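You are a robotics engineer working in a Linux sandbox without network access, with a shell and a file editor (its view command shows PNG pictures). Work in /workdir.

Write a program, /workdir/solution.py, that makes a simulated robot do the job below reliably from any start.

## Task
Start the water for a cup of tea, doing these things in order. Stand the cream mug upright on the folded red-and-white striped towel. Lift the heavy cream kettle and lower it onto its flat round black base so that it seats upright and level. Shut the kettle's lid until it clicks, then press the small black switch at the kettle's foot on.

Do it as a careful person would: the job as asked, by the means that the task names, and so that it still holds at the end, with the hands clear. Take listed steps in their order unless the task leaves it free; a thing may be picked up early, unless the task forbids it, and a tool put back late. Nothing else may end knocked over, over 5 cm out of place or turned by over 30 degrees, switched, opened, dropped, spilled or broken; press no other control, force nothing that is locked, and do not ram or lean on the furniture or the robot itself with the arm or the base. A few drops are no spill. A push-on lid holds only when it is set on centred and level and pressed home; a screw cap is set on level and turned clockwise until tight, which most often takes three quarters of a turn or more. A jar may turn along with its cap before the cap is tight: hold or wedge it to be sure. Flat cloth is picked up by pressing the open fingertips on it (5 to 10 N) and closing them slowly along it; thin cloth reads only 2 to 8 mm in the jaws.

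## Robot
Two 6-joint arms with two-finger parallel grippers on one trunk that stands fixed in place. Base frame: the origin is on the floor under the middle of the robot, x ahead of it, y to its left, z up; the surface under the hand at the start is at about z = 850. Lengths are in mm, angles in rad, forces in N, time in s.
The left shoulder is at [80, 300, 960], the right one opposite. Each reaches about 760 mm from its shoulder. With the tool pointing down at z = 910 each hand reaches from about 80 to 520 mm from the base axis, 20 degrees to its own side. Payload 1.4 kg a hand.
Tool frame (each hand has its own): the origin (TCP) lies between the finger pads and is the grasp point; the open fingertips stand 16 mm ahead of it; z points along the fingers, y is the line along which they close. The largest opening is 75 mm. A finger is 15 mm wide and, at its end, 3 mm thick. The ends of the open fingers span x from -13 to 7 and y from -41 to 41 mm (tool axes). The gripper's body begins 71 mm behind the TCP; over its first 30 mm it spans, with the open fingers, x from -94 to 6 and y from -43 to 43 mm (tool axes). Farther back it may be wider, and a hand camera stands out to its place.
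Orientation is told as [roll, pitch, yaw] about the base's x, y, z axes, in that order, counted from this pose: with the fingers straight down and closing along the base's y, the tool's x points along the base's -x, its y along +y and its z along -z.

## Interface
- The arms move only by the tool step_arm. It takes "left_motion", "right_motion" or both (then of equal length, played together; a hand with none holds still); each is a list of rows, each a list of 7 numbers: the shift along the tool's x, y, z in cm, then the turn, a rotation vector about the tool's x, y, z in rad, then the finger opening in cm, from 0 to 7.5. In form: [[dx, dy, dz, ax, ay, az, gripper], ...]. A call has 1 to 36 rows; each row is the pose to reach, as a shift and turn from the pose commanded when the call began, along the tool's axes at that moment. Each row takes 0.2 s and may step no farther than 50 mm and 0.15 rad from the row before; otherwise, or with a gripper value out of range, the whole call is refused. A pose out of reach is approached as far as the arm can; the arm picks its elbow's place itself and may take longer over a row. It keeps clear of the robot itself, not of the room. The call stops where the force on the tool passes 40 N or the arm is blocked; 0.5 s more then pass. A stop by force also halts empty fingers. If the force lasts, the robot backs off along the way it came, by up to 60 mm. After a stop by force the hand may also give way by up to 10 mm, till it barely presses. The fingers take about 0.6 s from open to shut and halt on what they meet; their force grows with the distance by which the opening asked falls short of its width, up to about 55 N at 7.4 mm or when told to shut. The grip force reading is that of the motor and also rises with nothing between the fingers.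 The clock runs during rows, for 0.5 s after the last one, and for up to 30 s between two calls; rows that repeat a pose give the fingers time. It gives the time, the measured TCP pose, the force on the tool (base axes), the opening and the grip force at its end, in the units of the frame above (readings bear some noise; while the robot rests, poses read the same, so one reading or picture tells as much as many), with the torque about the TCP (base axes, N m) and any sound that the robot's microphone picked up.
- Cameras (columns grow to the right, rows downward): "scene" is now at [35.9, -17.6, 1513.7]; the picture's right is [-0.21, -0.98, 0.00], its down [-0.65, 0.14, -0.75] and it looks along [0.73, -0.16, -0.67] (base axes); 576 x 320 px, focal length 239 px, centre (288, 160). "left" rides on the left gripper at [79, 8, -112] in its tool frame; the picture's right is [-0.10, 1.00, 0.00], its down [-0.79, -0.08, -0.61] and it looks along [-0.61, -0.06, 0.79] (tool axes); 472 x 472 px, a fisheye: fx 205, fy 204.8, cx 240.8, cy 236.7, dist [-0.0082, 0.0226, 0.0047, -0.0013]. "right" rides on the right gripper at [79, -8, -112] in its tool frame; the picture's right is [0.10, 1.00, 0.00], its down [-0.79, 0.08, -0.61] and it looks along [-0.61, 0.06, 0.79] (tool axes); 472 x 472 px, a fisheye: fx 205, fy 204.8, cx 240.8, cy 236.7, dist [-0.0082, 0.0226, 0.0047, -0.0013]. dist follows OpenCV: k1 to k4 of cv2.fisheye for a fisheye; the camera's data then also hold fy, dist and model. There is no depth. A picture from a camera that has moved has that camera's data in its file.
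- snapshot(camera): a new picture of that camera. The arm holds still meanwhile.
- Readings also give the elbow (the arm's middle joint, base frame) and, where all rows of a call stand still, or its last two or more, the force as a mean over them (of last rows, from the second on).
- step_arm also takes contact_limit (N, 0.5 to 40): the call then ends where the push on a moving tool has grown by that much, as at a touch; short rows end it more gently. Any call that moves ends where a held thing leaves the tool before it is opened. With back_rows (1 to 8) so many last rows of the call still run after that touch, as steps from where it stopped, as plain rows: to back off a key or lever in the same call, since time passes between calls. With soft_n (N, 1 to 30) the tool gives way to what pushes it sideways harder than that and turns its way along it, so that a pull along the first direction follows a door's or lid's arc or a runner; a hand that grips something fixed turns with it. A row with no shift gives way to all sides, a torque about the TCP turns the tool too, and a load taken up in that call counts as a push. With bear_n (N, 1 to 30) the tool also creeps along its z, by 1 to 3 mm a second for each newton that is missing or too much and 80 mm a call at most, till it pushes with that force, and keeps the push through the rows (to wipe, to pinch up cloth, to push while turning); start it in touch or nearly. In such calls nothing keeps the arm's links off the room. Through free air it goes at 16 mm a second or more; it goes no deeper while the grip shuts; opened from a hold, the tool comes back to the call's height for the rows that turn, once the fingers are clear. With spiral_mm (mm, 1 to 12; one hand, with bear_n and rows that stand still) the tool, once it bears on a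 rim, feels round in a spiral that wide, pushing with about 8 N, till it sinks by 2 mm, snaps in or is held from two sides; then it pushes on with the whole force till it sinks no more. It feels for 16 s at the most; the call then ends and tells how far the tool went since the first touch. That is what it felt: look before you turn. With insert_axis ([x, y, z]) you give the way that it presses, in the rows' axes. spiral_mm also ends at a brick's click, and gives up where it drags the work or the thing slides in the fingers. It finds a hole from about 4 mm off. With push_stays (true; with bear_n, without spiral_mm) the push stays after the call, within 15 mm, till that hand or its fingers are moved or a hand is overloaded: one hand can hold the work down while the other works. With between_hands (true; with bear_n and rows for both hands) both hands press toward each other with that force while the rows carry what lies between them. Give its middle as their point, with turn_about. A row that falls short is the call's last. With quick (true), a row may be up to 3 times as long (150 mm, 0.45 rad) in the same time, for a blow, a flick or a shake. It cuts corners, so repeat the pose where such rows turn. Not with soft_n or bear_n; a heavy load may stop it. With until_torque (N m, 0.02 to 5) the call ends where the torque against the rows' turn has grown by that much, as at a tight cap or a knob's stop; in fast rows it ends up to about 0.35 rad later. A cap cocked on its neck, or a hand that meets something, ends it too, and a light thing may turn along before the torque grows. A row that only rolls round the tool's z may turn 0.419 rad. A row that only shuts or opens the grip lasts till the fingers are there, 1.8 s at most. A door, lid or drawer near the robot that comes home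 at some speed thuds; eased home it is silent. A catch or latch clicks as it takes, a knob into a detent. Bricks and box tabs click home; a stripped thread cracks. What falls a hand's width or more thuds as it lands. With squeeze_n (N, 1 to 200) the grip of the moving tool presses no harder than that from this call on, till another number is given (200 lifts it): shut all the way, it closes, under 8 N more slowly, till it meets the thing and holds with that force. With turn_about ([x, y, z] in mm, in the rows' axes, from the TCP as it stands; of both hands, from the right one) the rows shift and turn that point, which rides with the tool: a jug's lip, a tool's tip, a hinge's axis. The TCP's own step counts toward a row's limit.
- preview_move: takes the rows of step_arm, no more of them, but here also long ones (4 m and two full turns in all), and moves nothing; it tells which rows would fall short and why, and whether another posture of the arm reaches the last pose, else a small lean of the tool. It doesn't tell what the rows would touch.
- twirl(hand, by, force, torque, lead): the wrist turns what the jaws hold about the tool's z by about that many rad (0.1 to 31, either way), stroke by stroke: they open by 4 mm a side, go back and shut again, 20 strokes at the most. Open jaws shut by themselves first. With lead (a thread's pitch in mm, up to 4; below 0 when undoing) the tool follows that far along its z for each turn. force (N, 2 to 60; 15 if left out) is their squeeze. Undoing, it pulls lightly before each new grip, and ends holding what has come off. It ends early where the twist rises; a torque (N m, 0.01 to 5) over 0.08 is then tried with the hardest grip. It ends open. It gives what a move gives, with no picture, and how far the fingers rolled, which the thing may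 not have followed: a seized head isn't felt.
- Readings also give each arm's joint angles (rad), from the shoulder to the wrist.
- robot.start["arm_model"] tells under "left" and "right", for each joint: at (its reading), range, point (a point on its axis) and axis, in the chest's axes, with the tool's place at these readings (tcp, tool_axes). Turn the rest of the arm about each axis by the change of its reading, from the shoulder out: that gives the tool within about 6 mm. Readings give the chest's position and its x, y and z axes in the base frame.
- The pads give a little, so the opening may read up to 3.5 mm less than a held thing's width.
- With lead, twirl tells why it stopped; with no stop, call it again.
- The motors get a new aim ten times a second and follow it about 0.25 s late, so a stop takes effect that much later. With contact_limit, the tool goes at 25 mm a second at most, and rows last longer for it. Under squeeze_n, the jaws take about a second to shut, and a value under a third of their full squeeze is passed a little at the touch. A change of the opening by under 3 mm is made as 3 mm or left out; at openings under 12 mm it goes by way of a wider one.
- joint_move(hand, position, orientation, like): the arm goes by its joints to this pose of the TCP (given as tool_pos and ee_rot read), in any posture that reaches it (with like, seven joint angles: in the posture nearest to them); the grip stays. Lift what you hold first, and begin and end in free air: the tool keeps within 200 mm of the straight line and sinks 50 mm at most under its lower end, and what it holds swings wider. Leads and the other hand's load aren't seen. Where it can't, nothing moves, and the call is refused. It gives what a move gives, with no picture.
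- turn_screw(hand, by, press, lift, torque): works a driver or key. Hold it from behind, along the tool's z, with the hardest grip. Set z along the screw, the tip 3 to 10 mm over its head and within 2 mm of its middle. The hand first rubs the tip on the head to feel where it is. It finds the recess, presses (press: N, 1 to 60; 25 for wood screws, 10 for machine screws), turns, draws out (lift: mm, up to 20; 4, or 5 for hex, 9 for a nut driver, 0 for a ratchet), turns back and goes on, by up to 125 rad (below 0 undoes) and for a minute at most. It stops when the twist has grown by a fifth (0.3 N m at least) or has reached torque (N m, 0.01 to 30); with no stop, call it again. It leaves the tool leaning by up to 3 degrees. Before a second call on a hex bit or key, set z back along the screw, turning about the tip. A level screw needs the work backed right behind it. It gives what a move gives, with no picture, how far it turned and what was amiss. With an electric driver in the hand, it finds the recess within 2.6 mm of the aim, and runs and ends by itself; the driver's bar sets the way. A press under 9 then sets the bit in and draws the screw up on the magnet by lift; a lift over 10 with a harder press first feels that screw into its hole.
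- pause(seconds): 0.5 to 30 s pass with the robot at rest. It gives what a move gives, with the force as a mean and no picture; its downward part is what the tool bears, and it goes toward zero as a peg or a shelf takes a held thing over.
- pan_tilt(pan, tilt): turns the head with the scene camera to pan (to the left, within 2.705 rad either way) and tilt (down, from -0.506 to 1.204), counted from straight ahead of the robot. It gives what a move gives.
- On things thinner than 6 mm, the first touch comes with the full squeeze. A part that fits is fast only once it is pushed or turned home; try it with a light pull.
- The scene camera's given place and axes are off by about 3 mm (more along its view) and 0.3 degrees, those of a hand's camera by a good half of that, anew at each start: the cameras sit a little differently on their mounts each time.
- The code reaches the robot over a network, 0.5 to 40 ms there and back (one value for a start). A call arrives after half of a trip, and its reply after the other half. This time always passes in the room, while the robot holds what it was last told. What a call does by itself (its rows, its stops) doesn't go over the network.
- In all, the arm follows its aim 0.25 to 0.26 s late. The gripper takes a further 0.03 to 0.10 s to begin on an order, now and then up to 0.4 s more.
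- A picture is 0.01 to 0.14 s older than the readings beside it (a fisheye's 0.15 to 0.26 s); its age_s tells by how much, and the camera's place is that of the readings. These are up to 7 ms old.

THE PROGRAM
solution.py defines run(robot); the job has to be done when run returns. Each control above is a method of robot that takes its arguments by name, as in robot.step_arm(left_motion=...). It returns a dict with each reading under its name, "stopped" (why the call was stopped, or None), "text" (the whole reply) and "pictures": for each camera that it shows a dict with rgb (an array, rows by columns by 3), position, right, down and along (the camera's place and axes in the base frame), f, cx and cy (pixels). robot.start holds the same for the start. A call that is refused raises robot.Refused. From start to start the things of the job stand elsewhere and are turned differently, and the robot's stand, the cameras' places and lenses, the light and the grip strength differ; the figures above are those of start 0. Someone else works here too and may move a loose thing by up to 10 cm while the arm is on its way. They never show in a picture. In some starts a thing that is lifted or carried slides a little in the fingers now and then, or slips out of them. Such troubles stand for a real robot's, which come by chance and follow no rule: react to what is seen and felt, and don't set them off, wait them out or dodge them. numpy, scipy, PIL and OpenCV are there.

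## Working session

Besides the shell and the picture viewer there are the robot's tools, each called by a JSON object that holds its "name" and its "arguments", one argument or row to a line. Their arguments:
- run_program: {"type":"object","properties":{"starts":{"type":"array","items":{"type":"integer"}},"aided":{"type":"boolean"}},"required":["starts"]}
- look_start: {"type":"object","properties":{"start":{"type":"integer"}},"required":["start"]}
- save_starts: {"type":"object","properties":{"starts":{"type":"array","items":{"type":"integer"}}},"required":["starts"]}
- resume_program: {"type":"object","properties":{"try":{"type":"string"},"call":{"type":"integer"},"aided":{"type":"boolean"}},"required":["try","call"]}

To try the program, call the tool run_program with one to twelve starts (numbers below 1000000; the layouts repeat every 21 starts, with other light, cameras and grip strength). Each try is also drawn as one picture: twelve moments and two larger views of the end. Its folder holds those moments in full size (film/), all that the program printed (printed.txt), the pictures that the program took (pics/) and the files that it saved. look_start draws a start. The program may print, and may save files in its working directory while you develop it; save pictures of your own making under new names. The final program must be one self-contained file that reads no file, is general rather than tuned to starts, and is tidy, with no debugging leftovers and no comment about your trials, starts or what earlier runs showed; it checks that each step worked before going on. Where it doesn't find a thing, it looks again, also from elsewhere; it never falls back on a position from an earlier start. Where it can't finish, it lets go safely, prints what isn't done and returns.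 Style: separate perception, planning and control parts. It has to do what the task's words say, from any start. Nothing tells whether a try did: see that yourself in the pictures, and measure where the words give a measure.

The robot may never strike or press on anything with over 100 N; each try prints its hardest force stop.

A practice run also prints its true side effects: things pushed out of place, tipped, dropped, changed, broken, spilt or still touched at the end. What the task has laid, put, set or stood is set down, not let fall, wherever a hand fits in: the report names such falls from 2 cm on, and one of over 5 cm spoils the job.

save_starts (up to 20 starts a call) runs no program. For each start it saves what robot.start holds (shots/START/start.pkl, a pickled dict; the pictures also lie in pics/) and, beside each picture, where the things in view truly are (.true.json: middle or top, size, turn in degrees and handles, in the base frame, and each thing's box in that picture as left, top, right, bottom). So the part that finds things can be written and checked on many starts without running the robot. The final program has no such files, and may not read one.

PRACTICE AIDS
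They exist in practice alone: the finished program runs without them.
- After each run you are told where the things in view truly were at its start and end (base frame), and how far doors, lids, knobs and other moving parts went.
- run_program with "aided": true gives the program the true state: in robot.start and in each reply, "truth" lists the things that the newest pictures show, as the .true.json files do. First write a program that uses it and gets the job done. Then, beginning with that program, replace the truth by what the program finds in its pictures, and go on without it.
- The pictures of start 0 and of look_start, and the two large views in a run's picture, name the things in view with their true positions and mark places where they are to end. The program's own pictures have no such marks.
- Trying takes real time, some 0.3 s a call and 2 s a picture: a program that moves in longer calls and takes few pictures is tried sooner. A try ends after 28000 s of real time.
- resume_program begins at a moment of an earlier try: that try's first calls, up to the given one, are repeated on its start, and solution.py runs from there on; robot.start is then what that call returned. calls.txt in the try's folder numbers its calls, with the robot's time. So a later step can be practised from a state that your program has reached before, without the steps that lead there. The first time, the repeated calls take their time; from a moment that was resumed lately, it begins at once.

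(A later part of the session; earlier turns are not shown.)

```bash
cd /workdir && cat src/00_head.py src/10_geometry.py src/20_shapes.py
```

```text
"""Start the water for tea: mug on the towel, kettle on its base, lid shut, switch on.

Parts: geometry, shapes, perception, planning, control, and the job itself.
Lengths are in mm, angles in rad, poses are 4 x 4 matrices in the robot's base frame.
"""
from contextlib import suppress
from typing import NamedTuple

import cv2
import numpy as np
from scipy.ndimage import map_coordinates
from scipy.spatial.transform import Rotation

COUNTER_Z = 850.0
DEG = np.pi / 180
X, Y, Z = np.eye(3)
FINGERS_DOWN = np.diag([-1.0, 1.0, -1.0])


class Trouble(Exception):
    """A step did not work out; the message says what was seen or felt."""


# ======================================================================== geometry

def unit(v):
    return v / np.maximum(np.linalg.norm(v, axis=-1, keepdims=True), 1e-9)


def wrap(angle):
    return (angle + np.pi) % (2 * np.pi) - np.pi


def polar(radius, angle, z=0.0):
    return np.stack(np.broadcast_arrays(radius * np.cos(angle), radius * np.sin(angle), z), -1)


def bearing(v):
    return np.arctan2(v[..., 1], v[..., 0])


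def turn(rotvec):
    return Rotation.from_rotvec(rotvec).as_matrix()


def rotvec(matrix):
    return Rotation.from_matrix(matrix).as_rotvec()


def make_pose(position=(0, 0, 0), rotation=np.eye(3)):
    pose = np.eye(4)
    pose[:3, :3], pose[:3, 3] = rotation, position
    return pose


def upright(x, y, z, yaw=0.0):
    return make_pose((x, y, z), turn(yaw * Z))


def aimed(position, heading, tilt, roll=0.0):
    """Tool pose with the fingers raised by tilt from straight down, toward heading."""
    return make_pose(position, turn(heading * Z) @ turn(-tilt * Y) @ FINGERS_DOWN @ turn(roll * Z))


def inverse(pose):
    return make_pose(-pose[:3, :3].T @ pose[:3, 3], pose[:3, :3].T)


def to_world(pose, points):
    return np.asarray(points, float) @ pose[:3, :3].T + pose[:3, 3]


def to_local(pose, points):
    return (points - pose[:3, 3]) @ pose[:3, :3]


def shifted(pose, shift):
    return make_pose(pose[:3, 3] + shift, pose[:3, :3])


def displaced(pose, step, pivot=None):
    """The pose shifted by step[:3] and turned by step[3:] about the pivot (its origin if None)."""
    pivot = pose[:3, 3] if pivot is None else pivot
    spin = turn(step[3:])
    return make_pose(pivot + spin @ (pose[:3, 3] - pivot) + step[:3], spin @ pose[:3, :3])


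def difference(start, end):
    """The step with which displaced() takes start to end."""
    return np.r_[end[:3, 3] - start[:3, 3], rotvec(end[:3, :3] @ start[:3, :3].T)]


def gap(start, end):
    """Distance and angle between two poses."""
    step = difference(start, end)
    return np.linalg.norm(step[:3]), np.linalg.norm(step[3:])


def between(start, end, stride, swing):
    """Poses along the straight way, at most stride and swing apart; the last one is end."""
    step = difference(start, end)
    count = max(1, int(np.ceil(max(np.linalg.norm(step[:3]) / stride, np.linalg.norm(step[3:]) / swing))))
    return [displaced(start, step * k / count) for k in range(1, count + 1)]


def yaw_of(pose):
    return bearing(pose[:3, 0])


def lean_of(pose):
    return np.arccos(np.clip(pose[2, 2], -1, 1))


def levelled(pose):
    return upright(*pose[:3, 3], yaw_of(pose))


def distance_to_path(points, path):
    """Distance from each point to a polyline."""
    start, along = path[:-1], np.diff(path, axis=0)
    offset = points[..., None, :] - start
    share = np.clip((offset * along).sum(-1) / (along * along).sum(-1), 0, 1)
    return np.sqrt(((offset - share[..., None] * along) ** 2).sum(-1).min(-1))


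def distance_to_drum(points, radius, bottom, top):
    """Signed distance to an upright cylinder round the z axis."""
    out = np.hypot(points[..., 0], points[..., 1]) - radius
    over = np.maximum(bottom - points[..., 2], points[..., 2] - top)
    return np.hypot(np.maximum(out, 0), np.maximum(over, 0)) + np.minimum(np.maximum(out, over), 0)


# ======================================================================== shapes
# A shape's origin is the middle of its underside; its x points to the handle.
# An outline is an array of rows: point, tangent, outward direction, and shade. The shade's sign tells
# whether the edge's inner side is the brighter or the darker one, its size how sure the edge is to show.

BRIGHT, DARK, PERHAPS_DARK = 1.0, -1.0, -0.3


def edge_rows(points, tangents, outward, shade):
    points, tangents, outward = np.broadcast_arrays(points, tangents, outward)
    return np.c_[points, tangents, outward, np.full(len(points), shade)]


def side_edges(profile, eye, count, shade):
    """The two flanks of a turned body whose profile lists (radius, height)."""
    z = np.linspace(profile[0, 1] + 2, profile[-1, 1] - 2, count)
    radius, below, above = (np.interp(z + dz, profile[:, 1], profile[:, 0]) for dz in (0, -2, 2))
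    slope = (above - below) / 4
    half = np.arccos(np.clip((radius - slope * (z - eye[2])) / max(np.hypot(*eye[:2]), 1), -1, 1))
    return np.concatenate([edge_rows(polar(radius, a, z), polar(slope, a, 1.0), polar(1.0, a), shade)
                           for a in (bearing(eye) + half, bearing(eye) - half)])


def ring_edges(radius, z, eye, first, last, count, outward, shade):
    """Part of a level circle; the angles count from the side that faces the eye."""
    a = bearing(eye) + np.linspace(first, last, count)
    return edge_rows(polar(radius, a, z), polar(1.0, a + np.pi / 2), polar(outward[0], a, outward[1]), shade)


def tube_edges(path, radii, eye, shade):
    tangents = unit(np.gradient(path, axis=0))
    across = unit(np.cross(tangents, eye - path))
    offset = across * radii ** 2 / np.linalg.norm(across * radii, axis=1, keepdims=True)
    return np.concatenate([edge_rows(path + s * offset, tangents, s * across, shade) for s in (1, -1)])


def line_edges(start, end, count, outward, shade):
    share = (np.arange(count)[:, None] + 0.5) / count
    return edge_rows(start + share * (end - start), unit(end - start), outward, shade)


def moved_edges(pose, rows):
    spin = pose[:3, :3].T
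    return np.c_[to_world(pose, rows[:, :3]), rows[:, 3:6] @ spin, rows[:, 6:9] @ spin, rows[:, 9]]


def skin_of(profile):
    """Points all over a turned body."""
    return polar(profile[:, :1], np.arange(16) * np.pi / 8, profile[:, 1:]).reshape(-1, 3)


def in_handle_plane(points):
    return np.insert(np.array(points, float), 1, 0.0, axis=1)


class Mug:
    RADIUS, HEIGHT, SIZE, SHADE = 39.5, 95.0, 95.0, BRIGHT
    WEIGHT, MASS_CENTRE, PIVOT = 3.0, np.array([4.0, 0, 45]), np.zeros(3)
    PROFILE = np.array([(38.0, 8), (38.7, 20), (39.5, 55), (40.0, 93)])
    HANDLE = in_handle_plane([(48, 80.5), (56, 80.5), (64, 76), (70, 67), (72.5, 56), (71.5, 44),
                              (66, 33), (58, 24), (49, 17.5)])

    def round_edges(self, eye):
        top = np.pi * (eye[2] > self.HEIGHT)
        return np.concatenate([side_edges(self.PROFILE, eye, 11, BRIGHT),
                               ring_edges(37.6, 2.0, eye, -65 * DEG, 65 * DEG, 14, (1, -1), BRIGHT),
                               ring_edges(38.7, 94.5, eye, top - 68 * DEG, top + 68 * DEG, 14, (0.3, 1), BRIGHT)])

    def other_edges(self, eye):
        rows = tube_edges(self.HANDLE, np.array([4.5, 6.2, 4.5]), eye, BRIGHT)
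        behind = rows[:, None, :3] + unit(rows[:, :3] - eye)[:, None] * np.arange(0, 90, 6)[:, None]
        return rows[self.body_distance(behind).min(1) > 2]

    def body_distance(self, points):
        return distance_to_drum(points, self.RADIUS - 1.5, 3, self.HEIGHT - 1.5)

    def distance(self, points):
        return np.minimum(self.body_distance(points), distance_to_path(points, self.HANDLE[::2]) - 5)

    def skin(self):
        return np.r_[skin_of(self.PROFILE), self.HANDLE + 5 * X]


class Base:
    RADIUS, HEIGHT, SIZE, SHADE = 88.5, 23.0, 95.0, DARK
    SEAT, PLAY = 17.0, 5.5  # the floor of its recess, and how far off centre the kettle still fits into that

    def round_edges(self, eye):
        half = np.arccos(min(1.0, self.RADIUS / max(np.hypot(*eye[:2]), 1)))
        return np.concatenate([
            ring_edges(self.RADIUS, 0.0, eye, 0.1 - half, half - 0.1, 28, (1, -1), DARK),
            ring_edges(self.RADIUS, self.HEIGHT, eye, half + 0.1, 2 * np.pi - half - 0.1, 28, (1, 1), DARK),
            side_edges(np.array([(self.RADIUS, 0), (self.RADIUS, self.HEIGHT)]), eye, 3, DARK)])

    def other_edges(self, eye):
        return np.zeros((0, 10))

    def distance(self, points):
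        return distance_to_drum(points, self.RADIUS - 1, 1, self.HEIGHT - 1)


class Towel:
    RADIUS, HEIGHT, SIZE = 113.0, 17.0, 115.0
    SIDE, SEAT = 160.0, 17.0

    def distance(self, points):
        out = np.abs(points - self.HEIGHT / 2 * Z) - np.array([self.SIDE, self.SIDE, self.HEIGHT]) / 2
        return np.linalg.norm(np.maximum(out, 0), axis=-1) + np.minimum(out.max(-1), 0)


class Kettle:
    RADIUS, HEIGHT, SIZE, SHADE = 78.0, 196.0, 320.0, BRIGHT
    WEIGHT, MASS_CENTRE = 14.0, np.array([8.0, 0, 80])
    PIVOT = np.array([-45.0, 0, 0])  # it turns about this point when its handle is swung aside
    PROFILE = np.array([(78.2, 15), (77.9, 30), (73.8, 70), (68.5, 120), (63.7, 165), (60.4, 188)])
    HANDLE = in_handle_plane([
        (72, 177.3), (80, 178), (88, 178.6), (97, 178.6), (107, 175.5), (115, 169), (120, 160), (122.3, 149),
        (123, 139), (123.6, 129), (124.2, 119), (124.8, 109), (125.4, 99), (126, 89), (126.6, 78), (126.5, 66),
        (123, 55), (116, 47.5), (105, 43), (96, 40.3), (87, 37.6)])
    HANDLE_RADIUS = 11.0
    WINDOW_BEARING = -102 * DEG
    HINGE = np.array([62.0, 0, 199])
    LID_OPEN, LID_RADIUS, LID_MIDDLE, LID_LENGTH = 82 * DEG, 57.6, 59.6, 103.0
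    KNOB = np.array([-74.0, 0, 16])
    SWITCH_BEARING, SWITCH_TRAVEL = -60 * DEG, 14 * DEG
    PADDLE = np.array([42.0, 0, 0])

    def __init__(self, lid=LID_OPEN, switch=0.0):
        self.lid, self.switch = lid, switch

    def lid_frame(self):
        """Frame at the hinge in which the lid lies along -x, with its knob toward +z."""
        return make_pose(self.HINGE, turn(self.lid * Y))

    def switch_frame(self):
        """Frame at the switch's pivot in which its lever lies along +x."""
        return make_pose(polar(72.0, self.SWITCH_BEARING, 22.0), turn(self.SWITCH_BEARING * Z) @ turn(self.switch * Y))

    def radius_at(self, z):
        return np.interp(z, self.PROFILE[:, 1], self.PROFILE[:, 0])

    def round_edges(self, eye):
        parts = [side_edges(self.PROFILE, eye, 18, BRIGHT),
                 ring_edges(78.2, 15.0, eye, -62 * DEG, 62 * DEG, 22, (0, -1), BRIGHT),
                 ring_edges(77.2, 0.0, eye, -62 * DEG, 62 * DEG, 16, (1, -1), PERHAPS_DARK)]
        if eye[2] > self.HEIGHT + 35:
            parts.append(ring_edges(56.5, self.HEIGHT, eye, -60 * DEG, 60 * DEG, 14, (1, 0), DARK))
        return np.concatenate(parts)

    def other_edges(self, eye):
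        return np.concatenate([tube_edges(self.HANDLE, np.array([11.2, 10.5, 11.2]), eye, DARK),
                               self.window_edges(eye), self.lid_edges(eye), self.switch_edges(eye)])

    def window_edges(self, eye):
        if unit(eye[:2] - polar(70.0, self.WINDOW_BEARING)[:2]) @ polar(1.0, self.WINDOW_BEARING)[:2] < 0.5:
            return np.zeros((0, 10))
        z = np.linspace(40, 138, 9)
        radius, parts = self.radius_at(z) + 1, []
        for side, end in ((1, 34.1), (-1, 143.9)):
            a = self.WINDOW_BEARING + side * 12.2 / radius
            parts.append(edge_rows(polar(radius, a, z), Z, polar(1.0, a + side * np.pi / 2), DARK))
            a = self.WINDOW_BEARING + np.array([-0.06, 0.06])
            parts.append(edge_rows(polar(self.radius_at(end) + 1, a, end), polar(1.0, a + np.pi / 2), -side * Z, DARK))
        return np.concatenate(parts)

    def lid_edges(self, eye):
        frame = self.lid_frame()
        view = unit(to_local(frame, eye) + self.LID_MIDDLE * X)
        if abs(view[2]) < 0.35 or self.lid < 20 * DEG:
            return np.zeros((0, 10))
        a = np.pi + DEG * np.r_[np.linspace(45, 140, 8), -np.linspace(45, 140, 8)]
        outward = polar(1.0, a)
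        points = self.LID_RADIUS * outward - self.LID_MIDDLE * X
        points[:, 2] = -0.7 - 1.3 * np.sign(view[2] * (outward @ view))
        front = -self.LID_LENGTH * X
        return moved_edges(frame, np.r_[edge_rows(points, polar(1.0, a + np.pi / 2), outward, PERHAPS_DARK),
                                        line_edges(front - 25 * Y, front + 25 * Y, 5, -X, PERHAPS_DARK)])

    def switch_edges(self, eye):
        frame = self.switch_frame()
        eye, parts = to_local(frame, eye), []
        for start, end, outward in (((30, 12.6), (51, 12.6), Y), ((30, -12.6), (51, -12.6), -Y),
                                    ((53.6, -10), (53.6, 10), X)):
            start, end = np.r_[start, 0.0], np.r_[end, 0.0]
            z = -3.7 if outward @ (eye - start) * eye[2] > 0 else 1.0
            parts.append(line_edges(start + z * Z, end + z * Z, 3, outward, DARK))
        return moved_edges(frame, np.concatenate(parts))

    def body_distance(self, points):
        return distance_to_drum(points, self.radius_at(points[..., 2]) - 1, 1, self.HEIGHT - 1)

    def handle_distance(self, points):
        return distance_to_path(points, self.HANDLE[[0, 3, 5, 7, 15, 17, 20]]) - self.HANDLE_RADIUS

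    def lid_distance(self, points):
        points = to_local(self.lid_frame(), points)
        disc = np.maximum(distance_to_drum(points + self.LID_MIDDLE * X, self.LID_RADIUS - 1, -1, 1),
                          -points[..., 0] - self.LID_LENGTH + 1)
        return np.minimum(disc, np.linalg.norm(points - self.KNOB, axis=-1) - 12)

    def knob_distance(self, points):
        return np.linalg.norm(to_local(self.lid_frame(), points) - self.KNOB, axis=-1) - 12

    def switch_distance(self, points):
        return distance_to_drum(to_local(self.switch_frame(), points) - self.PADDLE, 12.0, -3, 1)

    def distance(self, points):
        return np.minimum.reduce([self.body_distance(points), self.handle_distance(points),
                                  self.lid_distance(points), self.switch_distance(points)])

    def skin(self):
        return np.r_[skin_of(self.PROFILE[::2]), self.HANDLE[::3] + 11 * X, to_world(self.switch_frame(), [(54, 0, 0)])]


class Gripper:
    """The hand's solids in the tool frame; the opening is in mm."""
    TIP = np.array([7.0, 0, 16])  # the lowest edge of the shut fingers
    FINGER = np.array([(7, 0, 16), (-6, 0, 16), (7, 3, 16), (-6, 3, 16), (8, 0, -66), (8, 24, -58), (8, 24, -70),
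                       (-56, 0, -44), (-56, 16, -48), (-66, 24, -70), (-66, 0, -70)], float)
    BODY = np.array([(x, y, z) for x in (-96, 8) for y in (-44, 44) for z in (-60, -88)], float)
    MOTOR = np.concatenate([polar(31.0, np.arange(8) * np.pi / 4, z) - 44 * X for z in (-85.0, -200.0)])

    @classmethod
    def hulls(cls, opening):
        finger = cls.FINGER + Y * opening / 2
        return [finger, finger * (1, -1, 1), cls.BODY, cls.MOTOR]

    @classmethod
    def balls(cls, pose, opening):
        balls = np.r_[cls.finger_balls(opening), cls.body_balls()]
        return np.c_[to_world(pose, balls[:, :3]), balls[:, 3]]

    @staticmethod
    def finger_balls(opening):
        """Balls (centre, radius) that fill both fingers."""
        balls = [(x, opening / 2 + r, z, r) for z, r, xs in (
            (14, 2, (5, -4)), (4, 3, (4, -4, -13)), (-8, 4.5, (3, -10, -22)), (-21, 6, (2, -10, -22, -32)),
            (-36, 8, (0, -14, -28, -42)), (-56, 12, (-4, -22, -40, -58))) for x in xs]
        return np.r_[balls, np.array(balls) * (1, -1, 1, 1)]

    @staticmethod
    def body_balls():
        """Balls that fill the gripper's body, its motor and the camera on its stalk."""
        plate = [(x, y, -76, 15) for x in (-82, -57, -32, -7) for y in (-30, 0, 30)]
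        motor = [(-44, 0, z, 32) for z in (-105, -135, -165)]
        stalk = [(x, 0, -122, 10) for x in (0, 18, 36, 54)]
        return np.array(plate + motor + stalk + [(80, 0, -120, 22)], float)


class Thing:
    """A shape at a pose."""

    def __init__(self, name, shape, pose):
        self.name, self.shape, self.pose = name, shape, pose

    @property
    def position(self):
        return self.pose[:3, 3]

    def at(self, pose):
        return Thing(self.name, self.shape, pose)

    def outline(self, eye, round_only=False):
        eye = to_local(self.pose, eye)
        rows = self.shape.round_edges(eye)
        return moved_edges(self.pose, rows if round_only else np.r_[rows, self.shape.other_edges(eye)])

    def part(self, name):
        """The distance function of one part, such as "handle"."""
        return lambda points: getattr(self.shape, name + "_distance")(to_local(self.pose, points))

    def distance(self, points):
        """Signed distance of the points, exact only near the thing."""
        local = to_local(self.pose, points)
        result = distance_to_drum(local, min(self.shape.SIZE, 140.0), 0, self.shape.SIZE) + 1
        near = result < 60
        result[near] = self.shape.distance(local[near])
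        return result


def clearance_from(thing, spots, other):
    """How far the thing's foot at these spots is from the other thing, seen from above."""
    return np.linalg.norm((spots - other.position)[..., :2], axis=-1) - other.shape.RADIUS - thing.shape.RADIUS
```

```bash
cd /workdir && cat src/35_finding.py src/38_view.py; cat dev/drops.sh dev/t_drop.py dev/ed.py dev/allplans.sh
```

```text
# ======================================================================== perception: finding the things

WORKTOP = np.array([(330.0, -720.0), (900.0, 720.0)])  # corners of the area that is searched
SUPPORTS = {"mug": "towel", "kettle": "base"}


def square_grid(reach, pitch):
    return np.stack(np.meshgrid(*[np.arange(-reach, reach + 1, pitch)] * 2, 0.0), -1).reshape(-1, 3)


def supports_among(things):
    return [thing for thing in things if thing.name in SUPPORTS.values()]


def ways_to_rest(thing, others):
    """The thing at its spot, flat on whatever lies there; near the towel's or the base's edge also leaning on that."""
    flat, leaning, radius = upright(*thing.position[:2], COUNTER_Z, yaw_of(thing.pose)), [], thing.shape.RADIUS
    probes = flat[:3, 3] + 9 * Z + [0 * X, X, Y]
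    for support in supports_among(others) if thing.name in SUPPORTS else []:
        outside, *beside = support.shape.distance(to_local(support.pose, probes))
        if outside < 0:
            inward = support.position - flat[:3, 3]
            flat = shifted(flat, support.shape.SEAT * Z)
            if support.name == "base" and np.linalg.norm(inward) > 2 * Base.PLAY:
                leaning.append(displaced(flat, np.r_[4 * Z, 3.5 * DEG * np.cross(Z, unit(inward))]))
        elif outside < radius + 6:
            lean, outward = np.arctan(support.shape.HEIGHT / (outside + radius)), unit(np.r_[beside - outside, 0])
            leaning.append(displaced(flat, np.r_[radius * np.sin(lean) * Z, lean * np.cross(Z, outward)]))
    return [thing.at(pose) for pose in (flat, *leaning)]


def resting_pose(thing, others):
    return ways_to_rest(thing, others)[-1].pose


def resting_spread(thing, across, yaw):
    """Only a leaning thing's lean is in doubt."""
    return spread_of(across, 0, lean_of(thing.pose) / DEG / 4, yaw)


def upright_places(picture, thing, others, count):
    """The thing at the spots where its round outline lies best on edges."""
    tile, spots, merits, places = square_grid(56, 8), [], [], []
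    for x in np.arange(WORKTOP[0, 0] + 60, WORKTOP[1, 0], 120):
        for y in np.arange(WORKTOP[0, 1] + 60, WORKTOP[1, 1], 120):
            middle = np.array([x, y, COUNTER_Z])
            contour = Contour(picture, thing.at(make_pose(middle)), whole=True)
            spots.append(middle + tile)
            merits.append(contour.nearness(np.c_[tile, 0 * tile], middle, 2.0).mean(1))
    spots, merits = np.concatenate(spots), np.concatenate(merits)
    for _ in range(count):
        spot = spots[merits.argmax()]
        merits = np.where(np.linalg.norm(spots - spot, axis=1) < 40, 0, merits)
        places.append(thing.at(make_pose(first_surface(picture.eye, spot, others))))
    return places


def first_surface(eye, spot, others):
    """Where the line of sight to a spot on the counter meets the towel or the base; else the spot itself."""
    for support in supports_among(others):
        raised = spot + (eye - spot) * support.shape.SEAT / (eye - spot)[2]
        if support.distance(raised[None] - 8 * Z)[0] < 0:
            return raised
    return spot


def leaning_places(picture, thing, others, count):
    """The thing leaning on the towel or the base, at the spots where its round outline lies best on edges."""
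    def merit(place):
        return Contour(picture, place, whole=True).nearness(np.zeros((1, 6)), place.position, 2.0).mean()

    places = [place for support in supports_among(others) for spot in support.position + square_grid(180, 12)
              for place in ways_to_rest(thing.at(make_pose(spot)), [support])[1:]]
    return sorted(places, key=merit)[-count:]


def counter_level(picture):
    points = np.stack(np.meshgrid(np.arange(450, 800, 25), np.arange(-500, 500, 25), COUNTER_Z), -1).reshape(-1, 3)
    levels = picture.lookup(picture.cream, picture.project(points[picture.shows(points, [])]))
    return np.median(levels if len(levels) else picture.cream)


def are_bare(picture, spots, radius, hiders):
    """For each spot: whether all that the picture shows within the radius looks like the grey counter."""
    disc = polar(np.linspace(0.2, 1, 5)[:, None] * radius, np.arange(20) * np.pi / 10).reshape(-1, 3)
    points = (spots[:, None] + disc).reshape(-1, 3)
    pixels = picture.project(points)
    level, colour = picture.lookup(picture.cream, pixels) / counter_level(picture), picture.lookup(picture.rgb, pixels)
    colour = colour / np.median(picture.rgb, axis=(0, 1))
    odd = (level < 0.45) | (level > 1.5) | (colour[:, 0] > 1.3 * colour[:, 2])
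    odd[odd] = picture.shows(points[odd] + 3 * Z, hiders)
    return odd.reshape(len(spots), len(disc)).sum(1) < 8


def has_its_shade(picture, thing, hiders):
    """Whether the thing's body shows as bright or as dark as it should, compared with the counter."""
    shape, facing = thing.shape, bearing(to_local(thing.pose, picture.eye))
    angles, shares = (a.ravel() for a in np.meshgrid(np.linspace(-1, 1, 9), np.linspace(0.3, 0.9, 5)))
    if shape.SHADE == BRIGHT:
        body = to_world(thing.pose, polar(0.85 * shape.RADIUS, facing + angles, shares * shape.HEIGHT))
    else:
        body = to_world(thing.pose, polar(0.9 * shape.RADIUS * shares, 2.8 * angles, shape.HEIGHT))
    levels = picture.lookup(picture.cream, picture.project(body[picture.shows(body, hiders)])) / counter_level(picture)
    if len(levels) < 8:
        return False
    return np.median(levels) > 1.05 if shape.SHADE == BRIGHT else np.percentile(levels, 85) < 0.55


def face_handle(picture, thing, hiders):
    """Turn the thing about its axis to where the picture shows its handle; in doubt, as little as may be."""
    def merit(yaw):
        contour = Contour(picture, thing.at(thing.pose @ upright(0, 0, 0, yaw)), hiders)
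        return (contour.nearness(np.zeros((1, 6)), thing.position, 1.5) - 0.5).sum() - 0.3 * abs(yaw)

    if thing.name in SUPPORTS:
        thing.pose = thing.pose @ upright(0, 0, 0, max(np.arange(-180, 180, 6) * DEG, key=merit))


def is_shown(picture, thing, hiders=(), least=0.6):
    """True or False; None if too little of the thing is in view to tell."""
    contour = Contour(picture, thing, hiders)
    return contour.support() >= least if len(contour) >= 20 else None


def find_thing(picture, name, shape, others):
    """Search the counter for the mug, the kettle or the base; None if the picture doesn't show it."""
    best, best_merit = None, 0
    template, under = Thing(name, shape, np.eye(4)), others if name in SUPPORTS else []
    for thing in upright_places(picture, template, under, 5) + leaning_places(picture, template, under, 3):
        if not has_its_shade(picture, thing, others):
            continue
        search_thing([picture], thing, resting_spread(thing, 6, 0), 2.5, others, whole=True)
        face_handle(picture, thing, others)
        refine([picture], [thing], [resting_spread(thing, 5, 6)], others, reaches=(3, 2, 2))
        contour = Contour(picture, thing, others)
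        merit = (contour.support() - 0.7) * len(contour)
        if len(contour) >= 25 and merit > best_merit:
            best, best_merit = thing, merit
    return best


def refit(picture, thing, others):
    """The thing near its last known spot, in the way to rest there that fits the picture best."""
    fits = ways_to_rest(thing, others)
    for fit in fits:
        refine([picture], [fit], [resting_spread(fit, 4, 5)], others, reaches=(4, 3))
        face_handle(picture, fit, others)
        refine([picture], [fit], [resting_spread(fit, 4, 5)], others, reaches=(3, 2, 2))
    return max(fits, key=lambda fit: Contour(picture, fit, others).support())


def towel_evidence(picture, points, hiders):
    """For a grid of points: which are in view, which show striped cloth, and which its white stripes."""
    pixels = picture.project(points)
    colour = cv2.remap(picture.rgb, pixels.astype(np.float32), None, cv2.INTER_LINEAR)
    seen = picture.lookup(picture.clear, pixels) > 0
    if not seen.any():
        return seen, seen, seen
    colour /= np.median(picture.rgb[picture.clear > 0], axis=0) + 1
    red = seen & (colour[..., 0] > 1.6 * colour[..., 1:].max(-1)) & (colour[..., 0] > 0.3)
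    cloth = cv2.morphologyEx(np.uint8(red), cv2.MORPH_CLOSE, np.ones((9, 9), np.uint8)) > 0
    near = cv2.dilate(np.uint8(red), np.ones((41, 41), np.uint8)) > 0
    seen[near] = picture.shows(points[near], hiders)
    return seen, cloth & seen, cloth & seen & ~red & (colour.min(-1) > 0.7)


def find_towel(pictures, hiders, expected=None):
    """Search the counter, seen from above, for a square of red and white stripes."""
    cell = 4.0
    x, y = np.meshgrid(*(np.arange(low, high, cell) for low, high in WORKTOP.T), indexing="ij")
    points = np.stack([x, y, np.full(x.shape, COUNTER_Z + 0.6 * Towel.HEIGHT)], -1)
    seen, cloth, white = np.any([towel_evidence(picture, points, hiders) for picture in pictures], axis=0)
    evidence = 1.6 * cloth - 0.6 * seen
    pull = 0 if expected is None else np.minimum(np.linalg.norm(points - expected.position, axis=-1), 100) / 2000
    offsets = np.stack(np.meshgrid(*[np.arange(-36, 37) * cell] * 2, [0], indexing="ij"), -1)[:, :, 0]
    best, best_merit = None, 0.3
    for yaw in np.arange(0, 90, 7.5) * DEG:
        out = np.abs(offsets @ turn(yaw * Z)).max(-1) - Towel.SIDE / 2
        inside, rim = np.float32(out < 0), np.float32((out > 0) & (out < 24))
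        sums = [cv2.filter2D(np.float32(image), -1, kernel / inside.sum(), borderType=cv2.BORDER_CONSTANT)
                for image, kernel in ((evidence, inside), (cloth, rim), (white, inside))]
        merit = (sums[0] - sums[1] - pull) * (sums[2] > 0.12 * sums[0])
        at = np.unravel_index(merit.argmax(), merit.shape)
        if merit[at] > best_merit:
            best, best_merit = Thing("towel", Towel(), upright(x[at], y[at], COUNTER_Z, yaw)), merit[at]
    return best


def is_in_recess(kettle, base):
    """A kettle that has missed the recess rides up on the base's rim, on the side toward which it is off."""
    offset = (kettle.position - base.position) * (1, 1, 0)
    rise = kettle.position[2] - base.position[2] - Base.SEAT - Kettle.RADIUS * unit(offset) @ kettle.pose[:3, 2]
    return np.linalg.norm(offset) + rise < Base.PLAY + 3


def lamp_is_lit(picture, kettle):
    """Whether the switch glows blue, as it does while the kettle heats."""
    frame = kettle.pose @ Kettle(switch=Kettle.SWITCH_TRAVEL).switch_frame()
    patch = np.stack(np.meshgrid(np.arange(24, 56), np.arange(-14, 15), 1), -1).reshape(-1, 3)
    colour = picture.lookup(picture.rgb, picture.project(to_world(frame, patch)))
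    colour /= np.median(picture.rgb[picture.clear > 0], axis=0) + 1
    return np.mean(colour[:, 2] > 1.35 * colour[:, 0] + 0.08) > 0.06


# ======================================================================== perception: keeping track

class View:
    """What the cameras have shown of the things, kept up to date."""

    def __init__(self, link, hands):
        self.link, self.hands, self.things = link, hands, {}
        self.shapes = {"base": Base(), "kettle": Kettle(), "mug": Mug()}
        self.overview = None  # the head's picture of the last survey

    def __getitem__(self, name):
        return self.things[name]

    def others(self, *names):
        return [thing for name, thing in self.things.items() if name not in names]

    def outlined(self, *left_out):
        return self.others("towel", *left_out)

    def head_picture(self):
        data = self.link.snapshot("scene")
        picture = Picture(data, camera_pose(data), spread_of(0, 0, 0, 0))
        for hand in self.hands.values():
            picture.cover_balls(hand.balls() + (0, 0, 0, 8))
        return picture

    def hand_picture(self, hand, spread):
        data = self.link.snapshot(hand.side)
        picture = Picture(data, hand.pose @ hand.mount, spread, hand.pose[:3, 3])
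        for hull in Gripper.hulls(hand.width):
            picture.cover(to_world(hand.pose, hull), 4)
        for other in self.hands.values():
            if other is not hand:
                picture.cover_balls(other.balls() + (0, 0, 0, 12))
        return picture

    def survey(self):
        """Refit the things that the head sees in their place, keep those that are hidden, and search for the rest."""
        self.overview = self.head_picture()
        for thing in self.outlined():
            others = self.others(thing.name)
            fit = refit(self.overview, thing, others)
            verdict = is_shown(self.overview, fit, others, 0.68)
            if verdict:
                self.things[fit.name] = fit
            elif verdict is False and not self.is_covered(fit):
                del self.things[fit.name]
        if towel := find_towel([self.overview], self.outlined(), self.things.get("towel")):
            self.things["towel"] = towel
        self.search(self.overview)

    def search(self, picture):
        """Search the picture for the things whose place is not known."""
        for name in self.missing():
            if name == "towel":
                found = find_towel([picture], self.outlined())
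            else:
                found = find_thing(picture, name, self.shapes[name], self.others())
            if found:
                self.things[name] = found

    def missing(self):
        return [name for name in ("base", "towel", "kettle", "mug") if name not in self.things]

    def is_covered(self, support):
        return any(SUPPORTS.get(t.name) == support.name and clearance_from(t, t.position, support) < -t.shape.RADIUS
                   for t in self.outlined())

    def align(self, hand, target=None, spread=spread_of(8, 11, 2.5, 2.5)):
        """Tell the hand where it truly is, from how its camera shows the standing things; None if that fails."""
        picture, known = self.hand_picture(hand, spread), self.outlined()
        things = [thing.at(thing.pose) for thing in known]
        priors = [mover.pose for mover in (*things, picture)]
        search_camera(picture, things)
        contours = contours_of(picture, things)
        shown = [k for k, contour in enumerate(contours) if len(contour) >= 12 and contour.support() > 0.35]
        fitted, hiders = [things[k] for k in shown], [t for k, t in enumerate(things) if k not in shown]
        if not fitted:
            return None
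        spreads = [spread_of(2.5, 0, 0, 5) if t.name == target else spread_of(2, 0, 0, 2) for t in fitted]
        refine([picture], fitted, spreads, hiders, priors=[*(priors[k] for k in shown), priors[-1]])
        for thing in things:
            if thing.name == target:
                if not is_shown(picture, thing, [t for t in things if t is not thing], 0.45):
                    return None
                self[target].pose = thing.pose
        hand.is_truly_at(picture.pose @ inverse(hand.mount))
        return picture

    def find_in_hand(self, hand, thing):
        """Fit the held thing near its expected pose, or far off if that is clearly better; tell whether it shows."""
        picture, expected = self.hand_picture(hand, spread_of(0, 0, 0, 0)), thing.pose
        needed = 0.45
        for spread, widest in ((spread_of(3, 2.5, 2, 3), 6.0), (spread_of(7, 9, 7, 9), 16.0)):
            fit = thing.at(expected)
            search_thing([picture], fit, spread, widest, pivot=hand.pose[:3, 3])
            refine([picture], [fit], [spread], priors=[expected, picture.pose])
            support = Contour(picture, fit).support()
            if support >= needed:
                thing.pose = fit.pose
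            needed = max(support, 0.4) + 0.17
        return is_shown(picture, thing, least=0.3) is not False

    def find_aslant(self, hand, thing):
        """Fit a thing that hangs anyhow in the fingers, with its foot on something; tell whether it shows."""
        picture, others = self.head_picture(), self.others(thing.name)
        thing.pose = upright(*thing.position[:2], COUNTER_Z + Base.HEIGHT, yaw_of(thing.pose))
        for spread in (spread_of(6, 10, 9, 12), spread_of(3, 4, 3, 5)):
            search_thing([picture], thing, spread, 5.0, others, pivot=hand.pose[:3, 3])
        return is_shown(picture, thing, others)

    def track_kettle(self, watcher):
        """Fit the kettle and its base to the pictures of the head and the watching hand, and return these."""
        pictures = [self.head_picture(), self.hand_picture(watcher, spread_of(1.5, 1.5, 0.25, 0.25))]
        kettle, base, mug = self["kettle"], self["base"], self["mug"]
        priors, spread = [mover.pose for mover in (kettle, base, *pictures)], spread_of(9, 9, 2.5, 3)
        search_thing(pictures, kettle, spread, 4.0, [base, mug])
        refine(pictures, [kettle, base], [spread, spread_of(1.5, 0, 0, 0)], [mug], (3, 2, 2), priors)
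        verdicts = [[is_shown(picture, kettle, [base, mug], least) for picture in pictures] for least in (0.65, 0.4)]
        if True not in verdicts[0] or False in verdicts[1]:
            raise Trouble("the pictures don't show the kettle where it should be")
        return pictures

    def inspect_seat(self, hand, watcher):
        """Fit the kettle on its base to the pictures of all three cameras; the hand's is taken from close by."""
        pictures = [*self.track_kettle(watcher), self.hand_picture(hand, spread_of(6, 6, 2, 2))]
        things = [self["kettle"], self["base"], self["mug"]]
        search_camera(pictures[-1], things)
        refine(pictures, things, [spread_of(9, 9, 2.5, 3), spread_of(1.5, 0, 0, 0), spread_of(2, 0, 0, 2)])


cd /workdir;export OMP_NUM_THREADS=1 OPENBLAS_NUM_THREADS=1;(python3 dev/t_drop.py 8 0 1 2 3 4 5 6 7 8 9 10 > /tmp/a.txt 2>&1 & python3 dev/t_drop.py 8 11 12 13 14 15 16 17 18 19 20 > /tmp/b.txt 2>&1; wait); cat /tmp/a.txt /tmp/b.txt; echo X $(cat /tmp/a.txt /tmp/b.txt | grep -o X | wc -l) heavy $(cat /tmp/a.txt /tmp/b.txt | grep -o '!' | wc -l)
from lib import *
rng=np.random.default_rng(1);N=int(sys.argv[1]);fails=[]
def setup(s):
    st=pickle.load(open(f'shots/{s}/start.pkl','rb'));T,tw,ty,tr=start_truth(s)
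    P={k:Planner(ArmModel(st,k)) for k in('left','right')};m,k,b=T['mug'],T['kettle'],T['base'];towel=Thing('towel',Towel(),upright(*tw[:2],850,ty))
    x0=m.position[0]-65;m=m.at(upright(*tw[:2],867,yaw_of(m.pose)+.5));O=[m,b,towel]
    goals=[upright(*b.position[:2],867,y) for y in np.arange(-255,-44,15)*DEG]
    ex=[sum(min((f(p,k.at(g),[t.distance for t in O]) or [np.inf])[0] for p in P.values()) for f in(Planner.lid_push,Planner.switch_press))/2 for g in goals]
    def solve(k):
        o=''
        for i in range(5):
            S=stopovers_for(k,O);r=plan_move(P,k,goals,ex,S[S[:,0,3]-98>x0],O)
            if not r:return o+'X',None,None
            o+=r.side[0].upper() if r.lifted else r.side[0]
            if r.lifted:
                G=r.grip.stations[-1];bu=P[r.side].burden(k.pose@G,14*Z,to_local(G,Kettle.MASS_CENTRE))
                return o+('!' if bu>1.0 else ''),k,r
            k=k.at(r.goal)
        return o+'X',None,None
    return P,k,O,solve
if __name__=='__main__':
  for s in map(int,sys.argv[2:]):
    rng=np.random.default_rng(s)
    P,k,O,solve=setup(s);o,k1,r=solve(k);G=r.grip.stations[-1];way=P[r.side].carry(k1,r.goal,inverse(G),O,True);out=f'#{s} {o}:'
    for i in range(N):
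        p=way[max(0,rng.integers(-5,22))];f=(p@G)[:3,2];sg=np.sign(G[1,2]);dy=10+55*i/(N-1)
        pos=p[:3,3]+polar(30,bearing(f))+rng.normal(size=3)*10
        q=ways_to_rest(k.at(upright(*pos[:2],850,yaw_of(p)+sg*dy*DEG)),O)[-1]
        o=solve(q)[0];out+=' '+o
        if o[-1] in 'X!':out+=f"({q.position[0]:.0f},{q.position[1]:.0f} y{yaw_of(q.pose)/DEG:.0f} t{lean_of(q.pose)/DEG:.0f} d{np.linalg.norm((q.position-O[1].position)[:2]):.0f})"
    print(out,flush=True)
def sub(f,a,b):
    s=open(f).read();assert s.count(a)==1,(f,a,s.count(a));open(f,'w').write(s.replace(a,b))
def block(f,start,end,new):
    s=open(f).read();i=s.index(start);j=s.index(end,i+1) if end else len(s);open(f,'w').write(s[:i]+new+s[j:])
G='src/10_geometry.py';S='src/20_shapes.py';I='src/30_picture.py';F='src/35_finding.py'
A='src/40_arm.py';P='src/45_plans.py';C='src/50_control.py';V='src/38_view.py';J='src/60_job.py';Y='dev/spy.py'
cd /workdir;(python3 dev/t_plan.py 0 1 2 3 4 5 6 7 8 9 10 > /tmp/a.txt & python3 dev/t_plan.py 11 12 13 14 15 16 17 18 19 20 > /tmp/b.txt; wait); cat /tmp/a.txt /tmp/b.txt | sed -E 's/ M[lr] .*//; s/\|L ([0-9.]*) [^|]*\|S ([0-9.]*).*/L\1 S\2/' | tr -d '\n' | sed -E 's/#([0-9]+)    K/\n\1 K/g; s/    K/ | K/g'; echo
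```

```bash
cd /workdir && cat src/50_control.py src/40_arm.py
```

```text
# ======================================================================== control

class Link:
    """The robot's calls, with the newest readings and the sounds heard since they were last asked for."""

    def __init__(self, robot):
        self.robot, self.readings, self.sounds = robot, dict(robot.start), []

    def call(self, name, **arguments):
        try:
            reply = getattr(self.robot, name)(**arguments)
        except self.robot.Refused as refusal:
            raise Trouble(f"the robot refused a call: {refusal}") from refusal
        self.readings.update(reply)
        self.sounds.append(str(reply.get("heard", "")))
        return reply

    def heard(self, sound):
        """Whether there was this sound since the last such question."""
        sounds, self.sounds = self.sounds, []
        return any(sound in text for text in sounds)

    def snapshot(self, camera):
        return self.call("snapshot", camera=camera)["pictures"][camera]


class Hand:
    """Moves one soft arm: leads its joints by their friction and their load, and corrects for what the camera saw."""
    FRICTION = np.array([0.15, 0.7, 0.7, 0.6, 0.25, 0.25]) * DEG
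    LASTING_FORCE = 12.0  # a call that ends with a long lead counts as blocked, so above this force it eases off first

    def __init__(self, link, side):
        self.link, self.side = link, side
        self.arm = ArmModel(link.readings, side)
        self.mount = inverse(self.read_pose) @ camera_pose(link.readings["pictures"][side])
        self.opening = min(self.width, 75.0)
        self.error = np.zeros(6)  # from the read pose to the true one, in axes that turn with the arm
        self.point = np.zeros(3)  # where the force acts, in the tool frame
        self.was_stopped = self.fell_short = False
        self.start_afresh(self.read_pose)

    def start_afresh(self, command):
        """Take the arm as unloaded and as commanded to this pose."""
        self.command, self.aimed_joints = command, self.arm.joints(command)
        self.force, self.direction = np.zeros(3), np.zeros(6)
        self.bias, self.friction = np.zeros(6), self.FRICTION

    def regain_command(self):
        """A stop leaves the commanded pose known only roughly; in free air, a move by the joints sets it anew."""
        pose, readings = self.read_pose, self.link.readings
        self.link.call("joint_move", hand=self.side, position=pose[:3, 3].tolist(),
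                       orientation=list(readings[f"{self.side}_ee_rot"]),
                       like=list(readings[f"{self.side}_joint angles"]))
        self.was_stopped = self.fell_short = False
        self.start_afresh(pose)

    @property
    def width(self):
        return self.link.readings[f"{self.side}_width"]

    @property
    def read_pose(self):
        spin = Rotation.from_euler("xyz", self.link.readings[f"{self.side}_ee_rot"]).as_matrix()
        return make_pose(self.link.readings[f"{self.side}_tool_pos"], spin @ FINGERS_DOWN)

    @property
    def pose(self):
        return self.with_error(self.read_pose, 1)

    @property
    def aim(self):
        return self.with_error(self.arm.chain(self.aimed_joints)[0], 1)

    def arm_axes(self, pose):
        return turn(bearing(pose[:3, 3] - self.arm.foot) * Z)

    def with_error(self, pose, sign):
        return displaced(pose, sign * (self.error.reshape(2, 3) @ self.arm_axes(pose).T).ravel())

    def is_truly_at(self, pose):
        self.error = (difference(self.read_pose, pose).reshape(2, 3) @ self.arm_axes(pose)).ravel()

    def is_near(self, pose, tolerance):
        distance, angle = gap(self.pose, pose)
        return max(distance, 130 * angle) < tolerance

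    def has_lost_load(self):
        """The soft arm springs up when its load bears on something else."""
        return self.pose[2, 3] - self.aim[2, 3] > 24

    def balls(self):
        return np.r_[Gripper.balls(self.pose, self.width), self.arm.link_balls(self.arm.joints(self.read_pose))]

    def obstacle(self):
        balls = self.balls()[::3] + (0, 0, 0, 15)
        return lambda points: (np.linalg.norm(points[..., None, :] - balls[:, :3], axis=-1) - balls[:, 3]).min(-1)

    def follow(self, poses, stride=25.0, force=None):
        """Move through the poses, easing in and out, while the force that the hand exerts changes to the given one."""
        force = self.force if force is None else force
        path = [self.aim]
        for pose in poses:
            path += between(path[-1], pose, 15, 0.06)
        lengths = [max(distance, 250 * angle) + 1e-3 for distance, angle in map(gap, path, path[1:])]
        joints = self.arm.joints([self.with_error(pose, -1) for pose in path])
        count = 2 + int(max(sum(lengths) / stride, np.linalg.norm(force - self.force)))
        while True:
            share = np.sin(np.linspace(0, np.pi / 2, count + 1)[1:]) ** 2
            aims = np.stack([np.interp(share * sum(lengths), np.cumsum([0, *lengths]), j) for j in joints.T], -1)
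            directions = self.directions_along(aims)
            commands = self.command_for(aims, self.force + share[:, None] * (force - self.force), directions)
            if max(max(d / 46, a / 0.14) for d, a in map(gap, commands, commands[1:])) < 1 or count > 400:
                break
            count += 1 + count // 4
        commands = between(self.command, commands[0], 46, 0.14) + list(commands[1:])
        self.aimed_joints, self.direction = aims[-1], directions[-1]
        self.force = np.maximum(force, -self.LASTING_FORCE)
        if np.linalg.norm(force) > self.LASTING_FORCE:
            eased = self.command_for(aims[-1], self.force, 0)
            commands += [commands[-1], *between(commands[-1], eased, 46, 0.14), eased]
        self.send(commands)

    def directions_along(self, aims):
        """For each of these joint aims in turn, the way each joint last went."""
        directions, last = [self.direction], self.arm.joints(self.read_pose)
        for aim in aims:
            moving = np.abs(aim - last) > 0.08 * DEG
            directions.append(np.where(moving, np.sign(aim - last), directions[-1]))
            last = np.where(moving, aim, last)
        return np.array(directions[1:])

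    def command_for(self, aim, force, direction):
        """The pose to command so that the joints come to their aim against their friction, and exert the force."""
        joints = aim + direction * self.friction + self.bias + self.arm.deflection(aim, force, self.point)
        return self.arm.chain(np.clip(joints, self.arm.ranges[:, 0] + DEG, self.arm.ranges[:, 1] - DEG))[0]

    def send(self, commands):
        for first in range(0, len(commands), 36):
            batch = commands[first:first + 36]
            rows = [np.r_[step[:3, 3] / 10, rotvec(step[:3, :3]), self.opening / 10].tolist()
                    for step in inverse(self.command) @ batch]
            reply = self.link.call("step_arm", **{f"{self.side}_motion": rows})
            self.command = batch[-1]
            if reply["stopped"]:
                self.was_stopped = True
                self.start_afresh(self.read_pose)
                raise Trouble(f"the {self.side} arm was stopped: {reply['stopped']}")
            self.fell_short |= "out of reach" in reply["text"]

    def learn(self):
        """From how far the free arm rests off its aim: learn its load's weight, its friction and its bias."""
        miss = self.aimed_joints - self.arm.joints(self.read_pose)
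        if self.force.any():
            sag = self.arm.deflection(self.aimed_joints, Z, self.point)
            extra = np.clip(0.8 * (sag @ miss) / (sag @ sag), -2, 2)
            self.force, miss = self.force + extra * Z, miss - extra * sag
        self.bias = np.clip(self.bias + 0.4 * miss, -1.5 * DEG, 1.5 * DEG)
        self.friction = np.clip(self.friction + 0.4 * miss * self.direction, 0.4 * self.FRICTION, 2 * self.FRICTION)

    def settle(self, pose, tolerance=3.0, stride=10.0):
        """Go to a pose in free air and keep correcting until the readings agree."""
        for _ in range(4):
            self.follow([pose], stride)
            if self.is_near(pose, tolerance):
                return
            self.learn()

    def give_way(self):
        """Stop exerting force, and let whatever the hand holds lead it until that rests."""
        for _ in range(5):
            self.follow([self.pose], force=np.zeros(3))
            if self.is_near(self.aim, 4.0):
                return

    def set_opening(self, opening):
        """The rows creep a little: in rows that only work the fingers, the robot may alter the commanded pose."""
        self.opening = opening
        self.send([shifted(self.command, 0.15 * k * Z) for k in (1, 2, 3, 2, 1, 0)])

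    def press(self, pose, way, forces):
        """Push with the fingertips at this pose, harder step by step, until something clicks."""
        self.point, clicked = Gripper.TIP, False
        for force in forces:
            with suppress(Trouble):  # the snap itself may stop the arm
                self.follow([pose], 5.0, force * way)
            clicked = self.link.heard("click")
            if clicked or self.was_stopped or (self.pose[:3, 3] - pose[:3, 3]) @ way > 22:
                break
        self.follow([shifted(pose, -8 * way)], 5.0, np.zeros(3))
        return clicked


# ======================================================================== planning: the arm

class ArmModel:
    """Closed-form kinematics of one arm: base turn, three pitch joints, wrist yaw and wrist roll."""
    STIFFNESS = 1e3 * np.array([80.0, 80.0, 80.0, 10.0, 10.0, 10.0])  # N mm per rad
    BLOCKED_AT = 250.0, 0.7  # a command that leads the tool by this distance or angle stops the arm
    OWN_WEIGHT = 25.0  # N, taken as hanging at the wrist
    SHOULDER_TORQUE = 20.7e3  # N mm; under more than this the shoulder still holds, but no longer rises
    LINK_RADIUS = 42.0

    def __init__(self, start, side):
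        model = start["arm_model"][side]
        points = np.array(model["point"]) + start["chest position"]
        axes, at = np.array(model["axis"]), np.array(model["at"])
        tool = make_pose(np.add(model["tcp"], start["chest position"]), np.array(model["tool_axes"]).T)
        foot, shoulder, _, elbow, wrist, on_yaw_axis, on_roll_axis = points
        hub = on_roll_axis + axes[6] * ((on_yaw_axis - on_roll_axis) @ axes[6])
        self.foot = np.r_[foot[:2], shoulder[2]]
        self.offset, self.upper, self.fore, self.link = (
            np.linalg.norm(b - a) for a, b in ((self.foot, shoulder), (shoulder, elbow), (elbow, wrist), (wrist, hub)))
        self.hub = to_local(tool, hub) * (1, 0, 1)
        self.straight = at[3] - np.arccos(unit(elbow - shoulder) @ unit(wrist - elbow))
        self.ranges = np.array(model["range"])[[0, 1, 3, 4, 5, 6]]
        self.ranges[4] -= np.pi / 2
        self.ranges[2, 0] = self.straight + 14 * DEG

    def joints(self, poses):
        """The joint angles for tool poses; out of reach, the elbow comes out straight."""
        poses = np.asarray(poses)
        hub = poses[..., :3, :3] @ self.hub + poses[..., :3, 3]
        ahead = unit((hub - self.foot) * (1, 1, 0))
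        across = np.cross(Z, ahead)
        sideways = np.clip((poses[..., :3, 2] * across).sum(-1), -1, 1)
        link = unit(poses[..., :3, 2] - sideways[..., None] * across)
        span = hub - self.link * link - self.foot - self.offset * ahead
        bend = np.arccos(np.clip(((span ** 2).sum(-1) - self.upper ** 2 - self.fore ** 2)
                                 / (2 * self.upper * self.fore), -1, 1))
        lift = (np.arctan2((span * ahead).sum(-1), span[..., 2])
                - np.arctan2(self.fore * np.sin(bend), self.upper + self.fore * np.cos(bend)))
        pitch = wrap(np.arctan2((link * ahead).sum(-1), link[..., 2]) - lift - bend - self.straight)
        yaw_axis = np.cross(across, link)
        roll = np.arctan2((poses[..., :3, 1] * yaw_axis).sum(-1), (poses[..., :3, 0] * yaw_axis).sum(-1))
        return np.stack([bearing(ahead), lift, bend + self.straight, pitch, np.arcsin(sideways), roll], -1)

    def chain(self, joints):
        """For joint angles: the tool pose, and a point on each joint's axis with that axis."""
        base, lift, bend, pitch, yaw, roll = np.moveaxis(np.asarray(joints), -1, 0)
        ahead, across = polar(1.0, base), polar(1.0, base + np.pi / 2)
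        upper, fore, link = (polar(np.sin(a), base, np.cos(a))
                             for a in (lift, lift + bend - self.straight, lift + bend + pitch))
        shoulder = self.foot + self.offset * ahead
        elbow = shoulder + self.upper * upper
        wrist = elbow + self.fore * fore
        hub = wrist + self.link * link
        yaw_axis = np.cross(across, link)
        fingers = np.cos(yaw)[..., None] * link + np.sin(yaw)[..., None] * across
        closing = np.cos(roll)[..., None] * np.cross(fingers, yaw_axis) + np.sin(roll)[..., None] * yaw_axis
        pose = np.zeros(np.shape(base) + (4, 4))
        pose[..., :3, :3] = np.stack([np.cross(closing, fingers), closing, fingers], -1)
        pose[..., :3, 3] = hub - pose[..., :3, :3] @ self.hub
        pose[..., 3, 3] = 1
        points = np.stack([self.foot + 0 * ahead, shoulder, elbow, wrist, hub, hub], -2)
        return pose, points, np.stack([Z + 0 * ahead, across, across, across, -yaw_axis, -fingers], -2)

    def spare_travel(self, joints):
        """How far the joint that is nearest to a limit can still go."""
        return np.minimum(joints - self.ranges[:, 0], self.ranges[:, 1] - joints).min(-1)

    def deflection(self, joints, force, point):
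        """How far the soft joints must be led to exert a force at a point given in the tool frame."""
        pose, points, axes = self.chain(joints)
        point = (pose[..., :3, :3] @ point[..., None])[..., 0] + pose[..., :3, 3]
        return (np.cross(point[..., None, :] - points, force[..., None, :]) * axes).sum(-1) / self.STIFFNESS

    def effort(self, joints, deflection):
        """How much of the lead at which the arm counts as blocked this deflection takes up."""
        pose, led = self.chain(joints)[0], self.chain(joints + deflection)[0]
        distance = np.linalg.norm(led[..., :3, 3] - pose[..., :3, 3], axis=-1)
        angle = np.arccos(np.clip(((pose[..., :3, :3] * led[..., :3, :3]).sum((-1, -2)) - 1) / 2, -1, 1))
        return np.maximum(distance / self.BLOCKED_AT[0], angle / self.BLOCKED_AT[1])

    def burden(self, joints, deflection):
        """How much of the shoulder's torque the arm and the load behind this deflection take up."""
        points = self.chain(joints)[1]
        reach = np.linalg.norm(points[..., 3, :2] - points[..., 1, :2], axis=-1)
        return (self.OWN_WEIGHT * reach - self.STIFFNESS[1] * deflection[..., 1]) / self.SHOULDER_TORQUE

    def link_balls(self, joints):
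        """Balls (centre, radius) that fill the arm from the shoulder to the wrist."""
        points = self.chain(joints)[1]
        centres = np.concatenate([np.linspace(points[..., k, :], points[..., k + 1, :], count, axis=-2)
                                  for k, count in ((1, 7), (2, 7), (3, 3))], -2)
        return np.concatenate([centres, np.full(centres.shape[:-1] + (1,), self.LINK_RADIUS)], -1)
```

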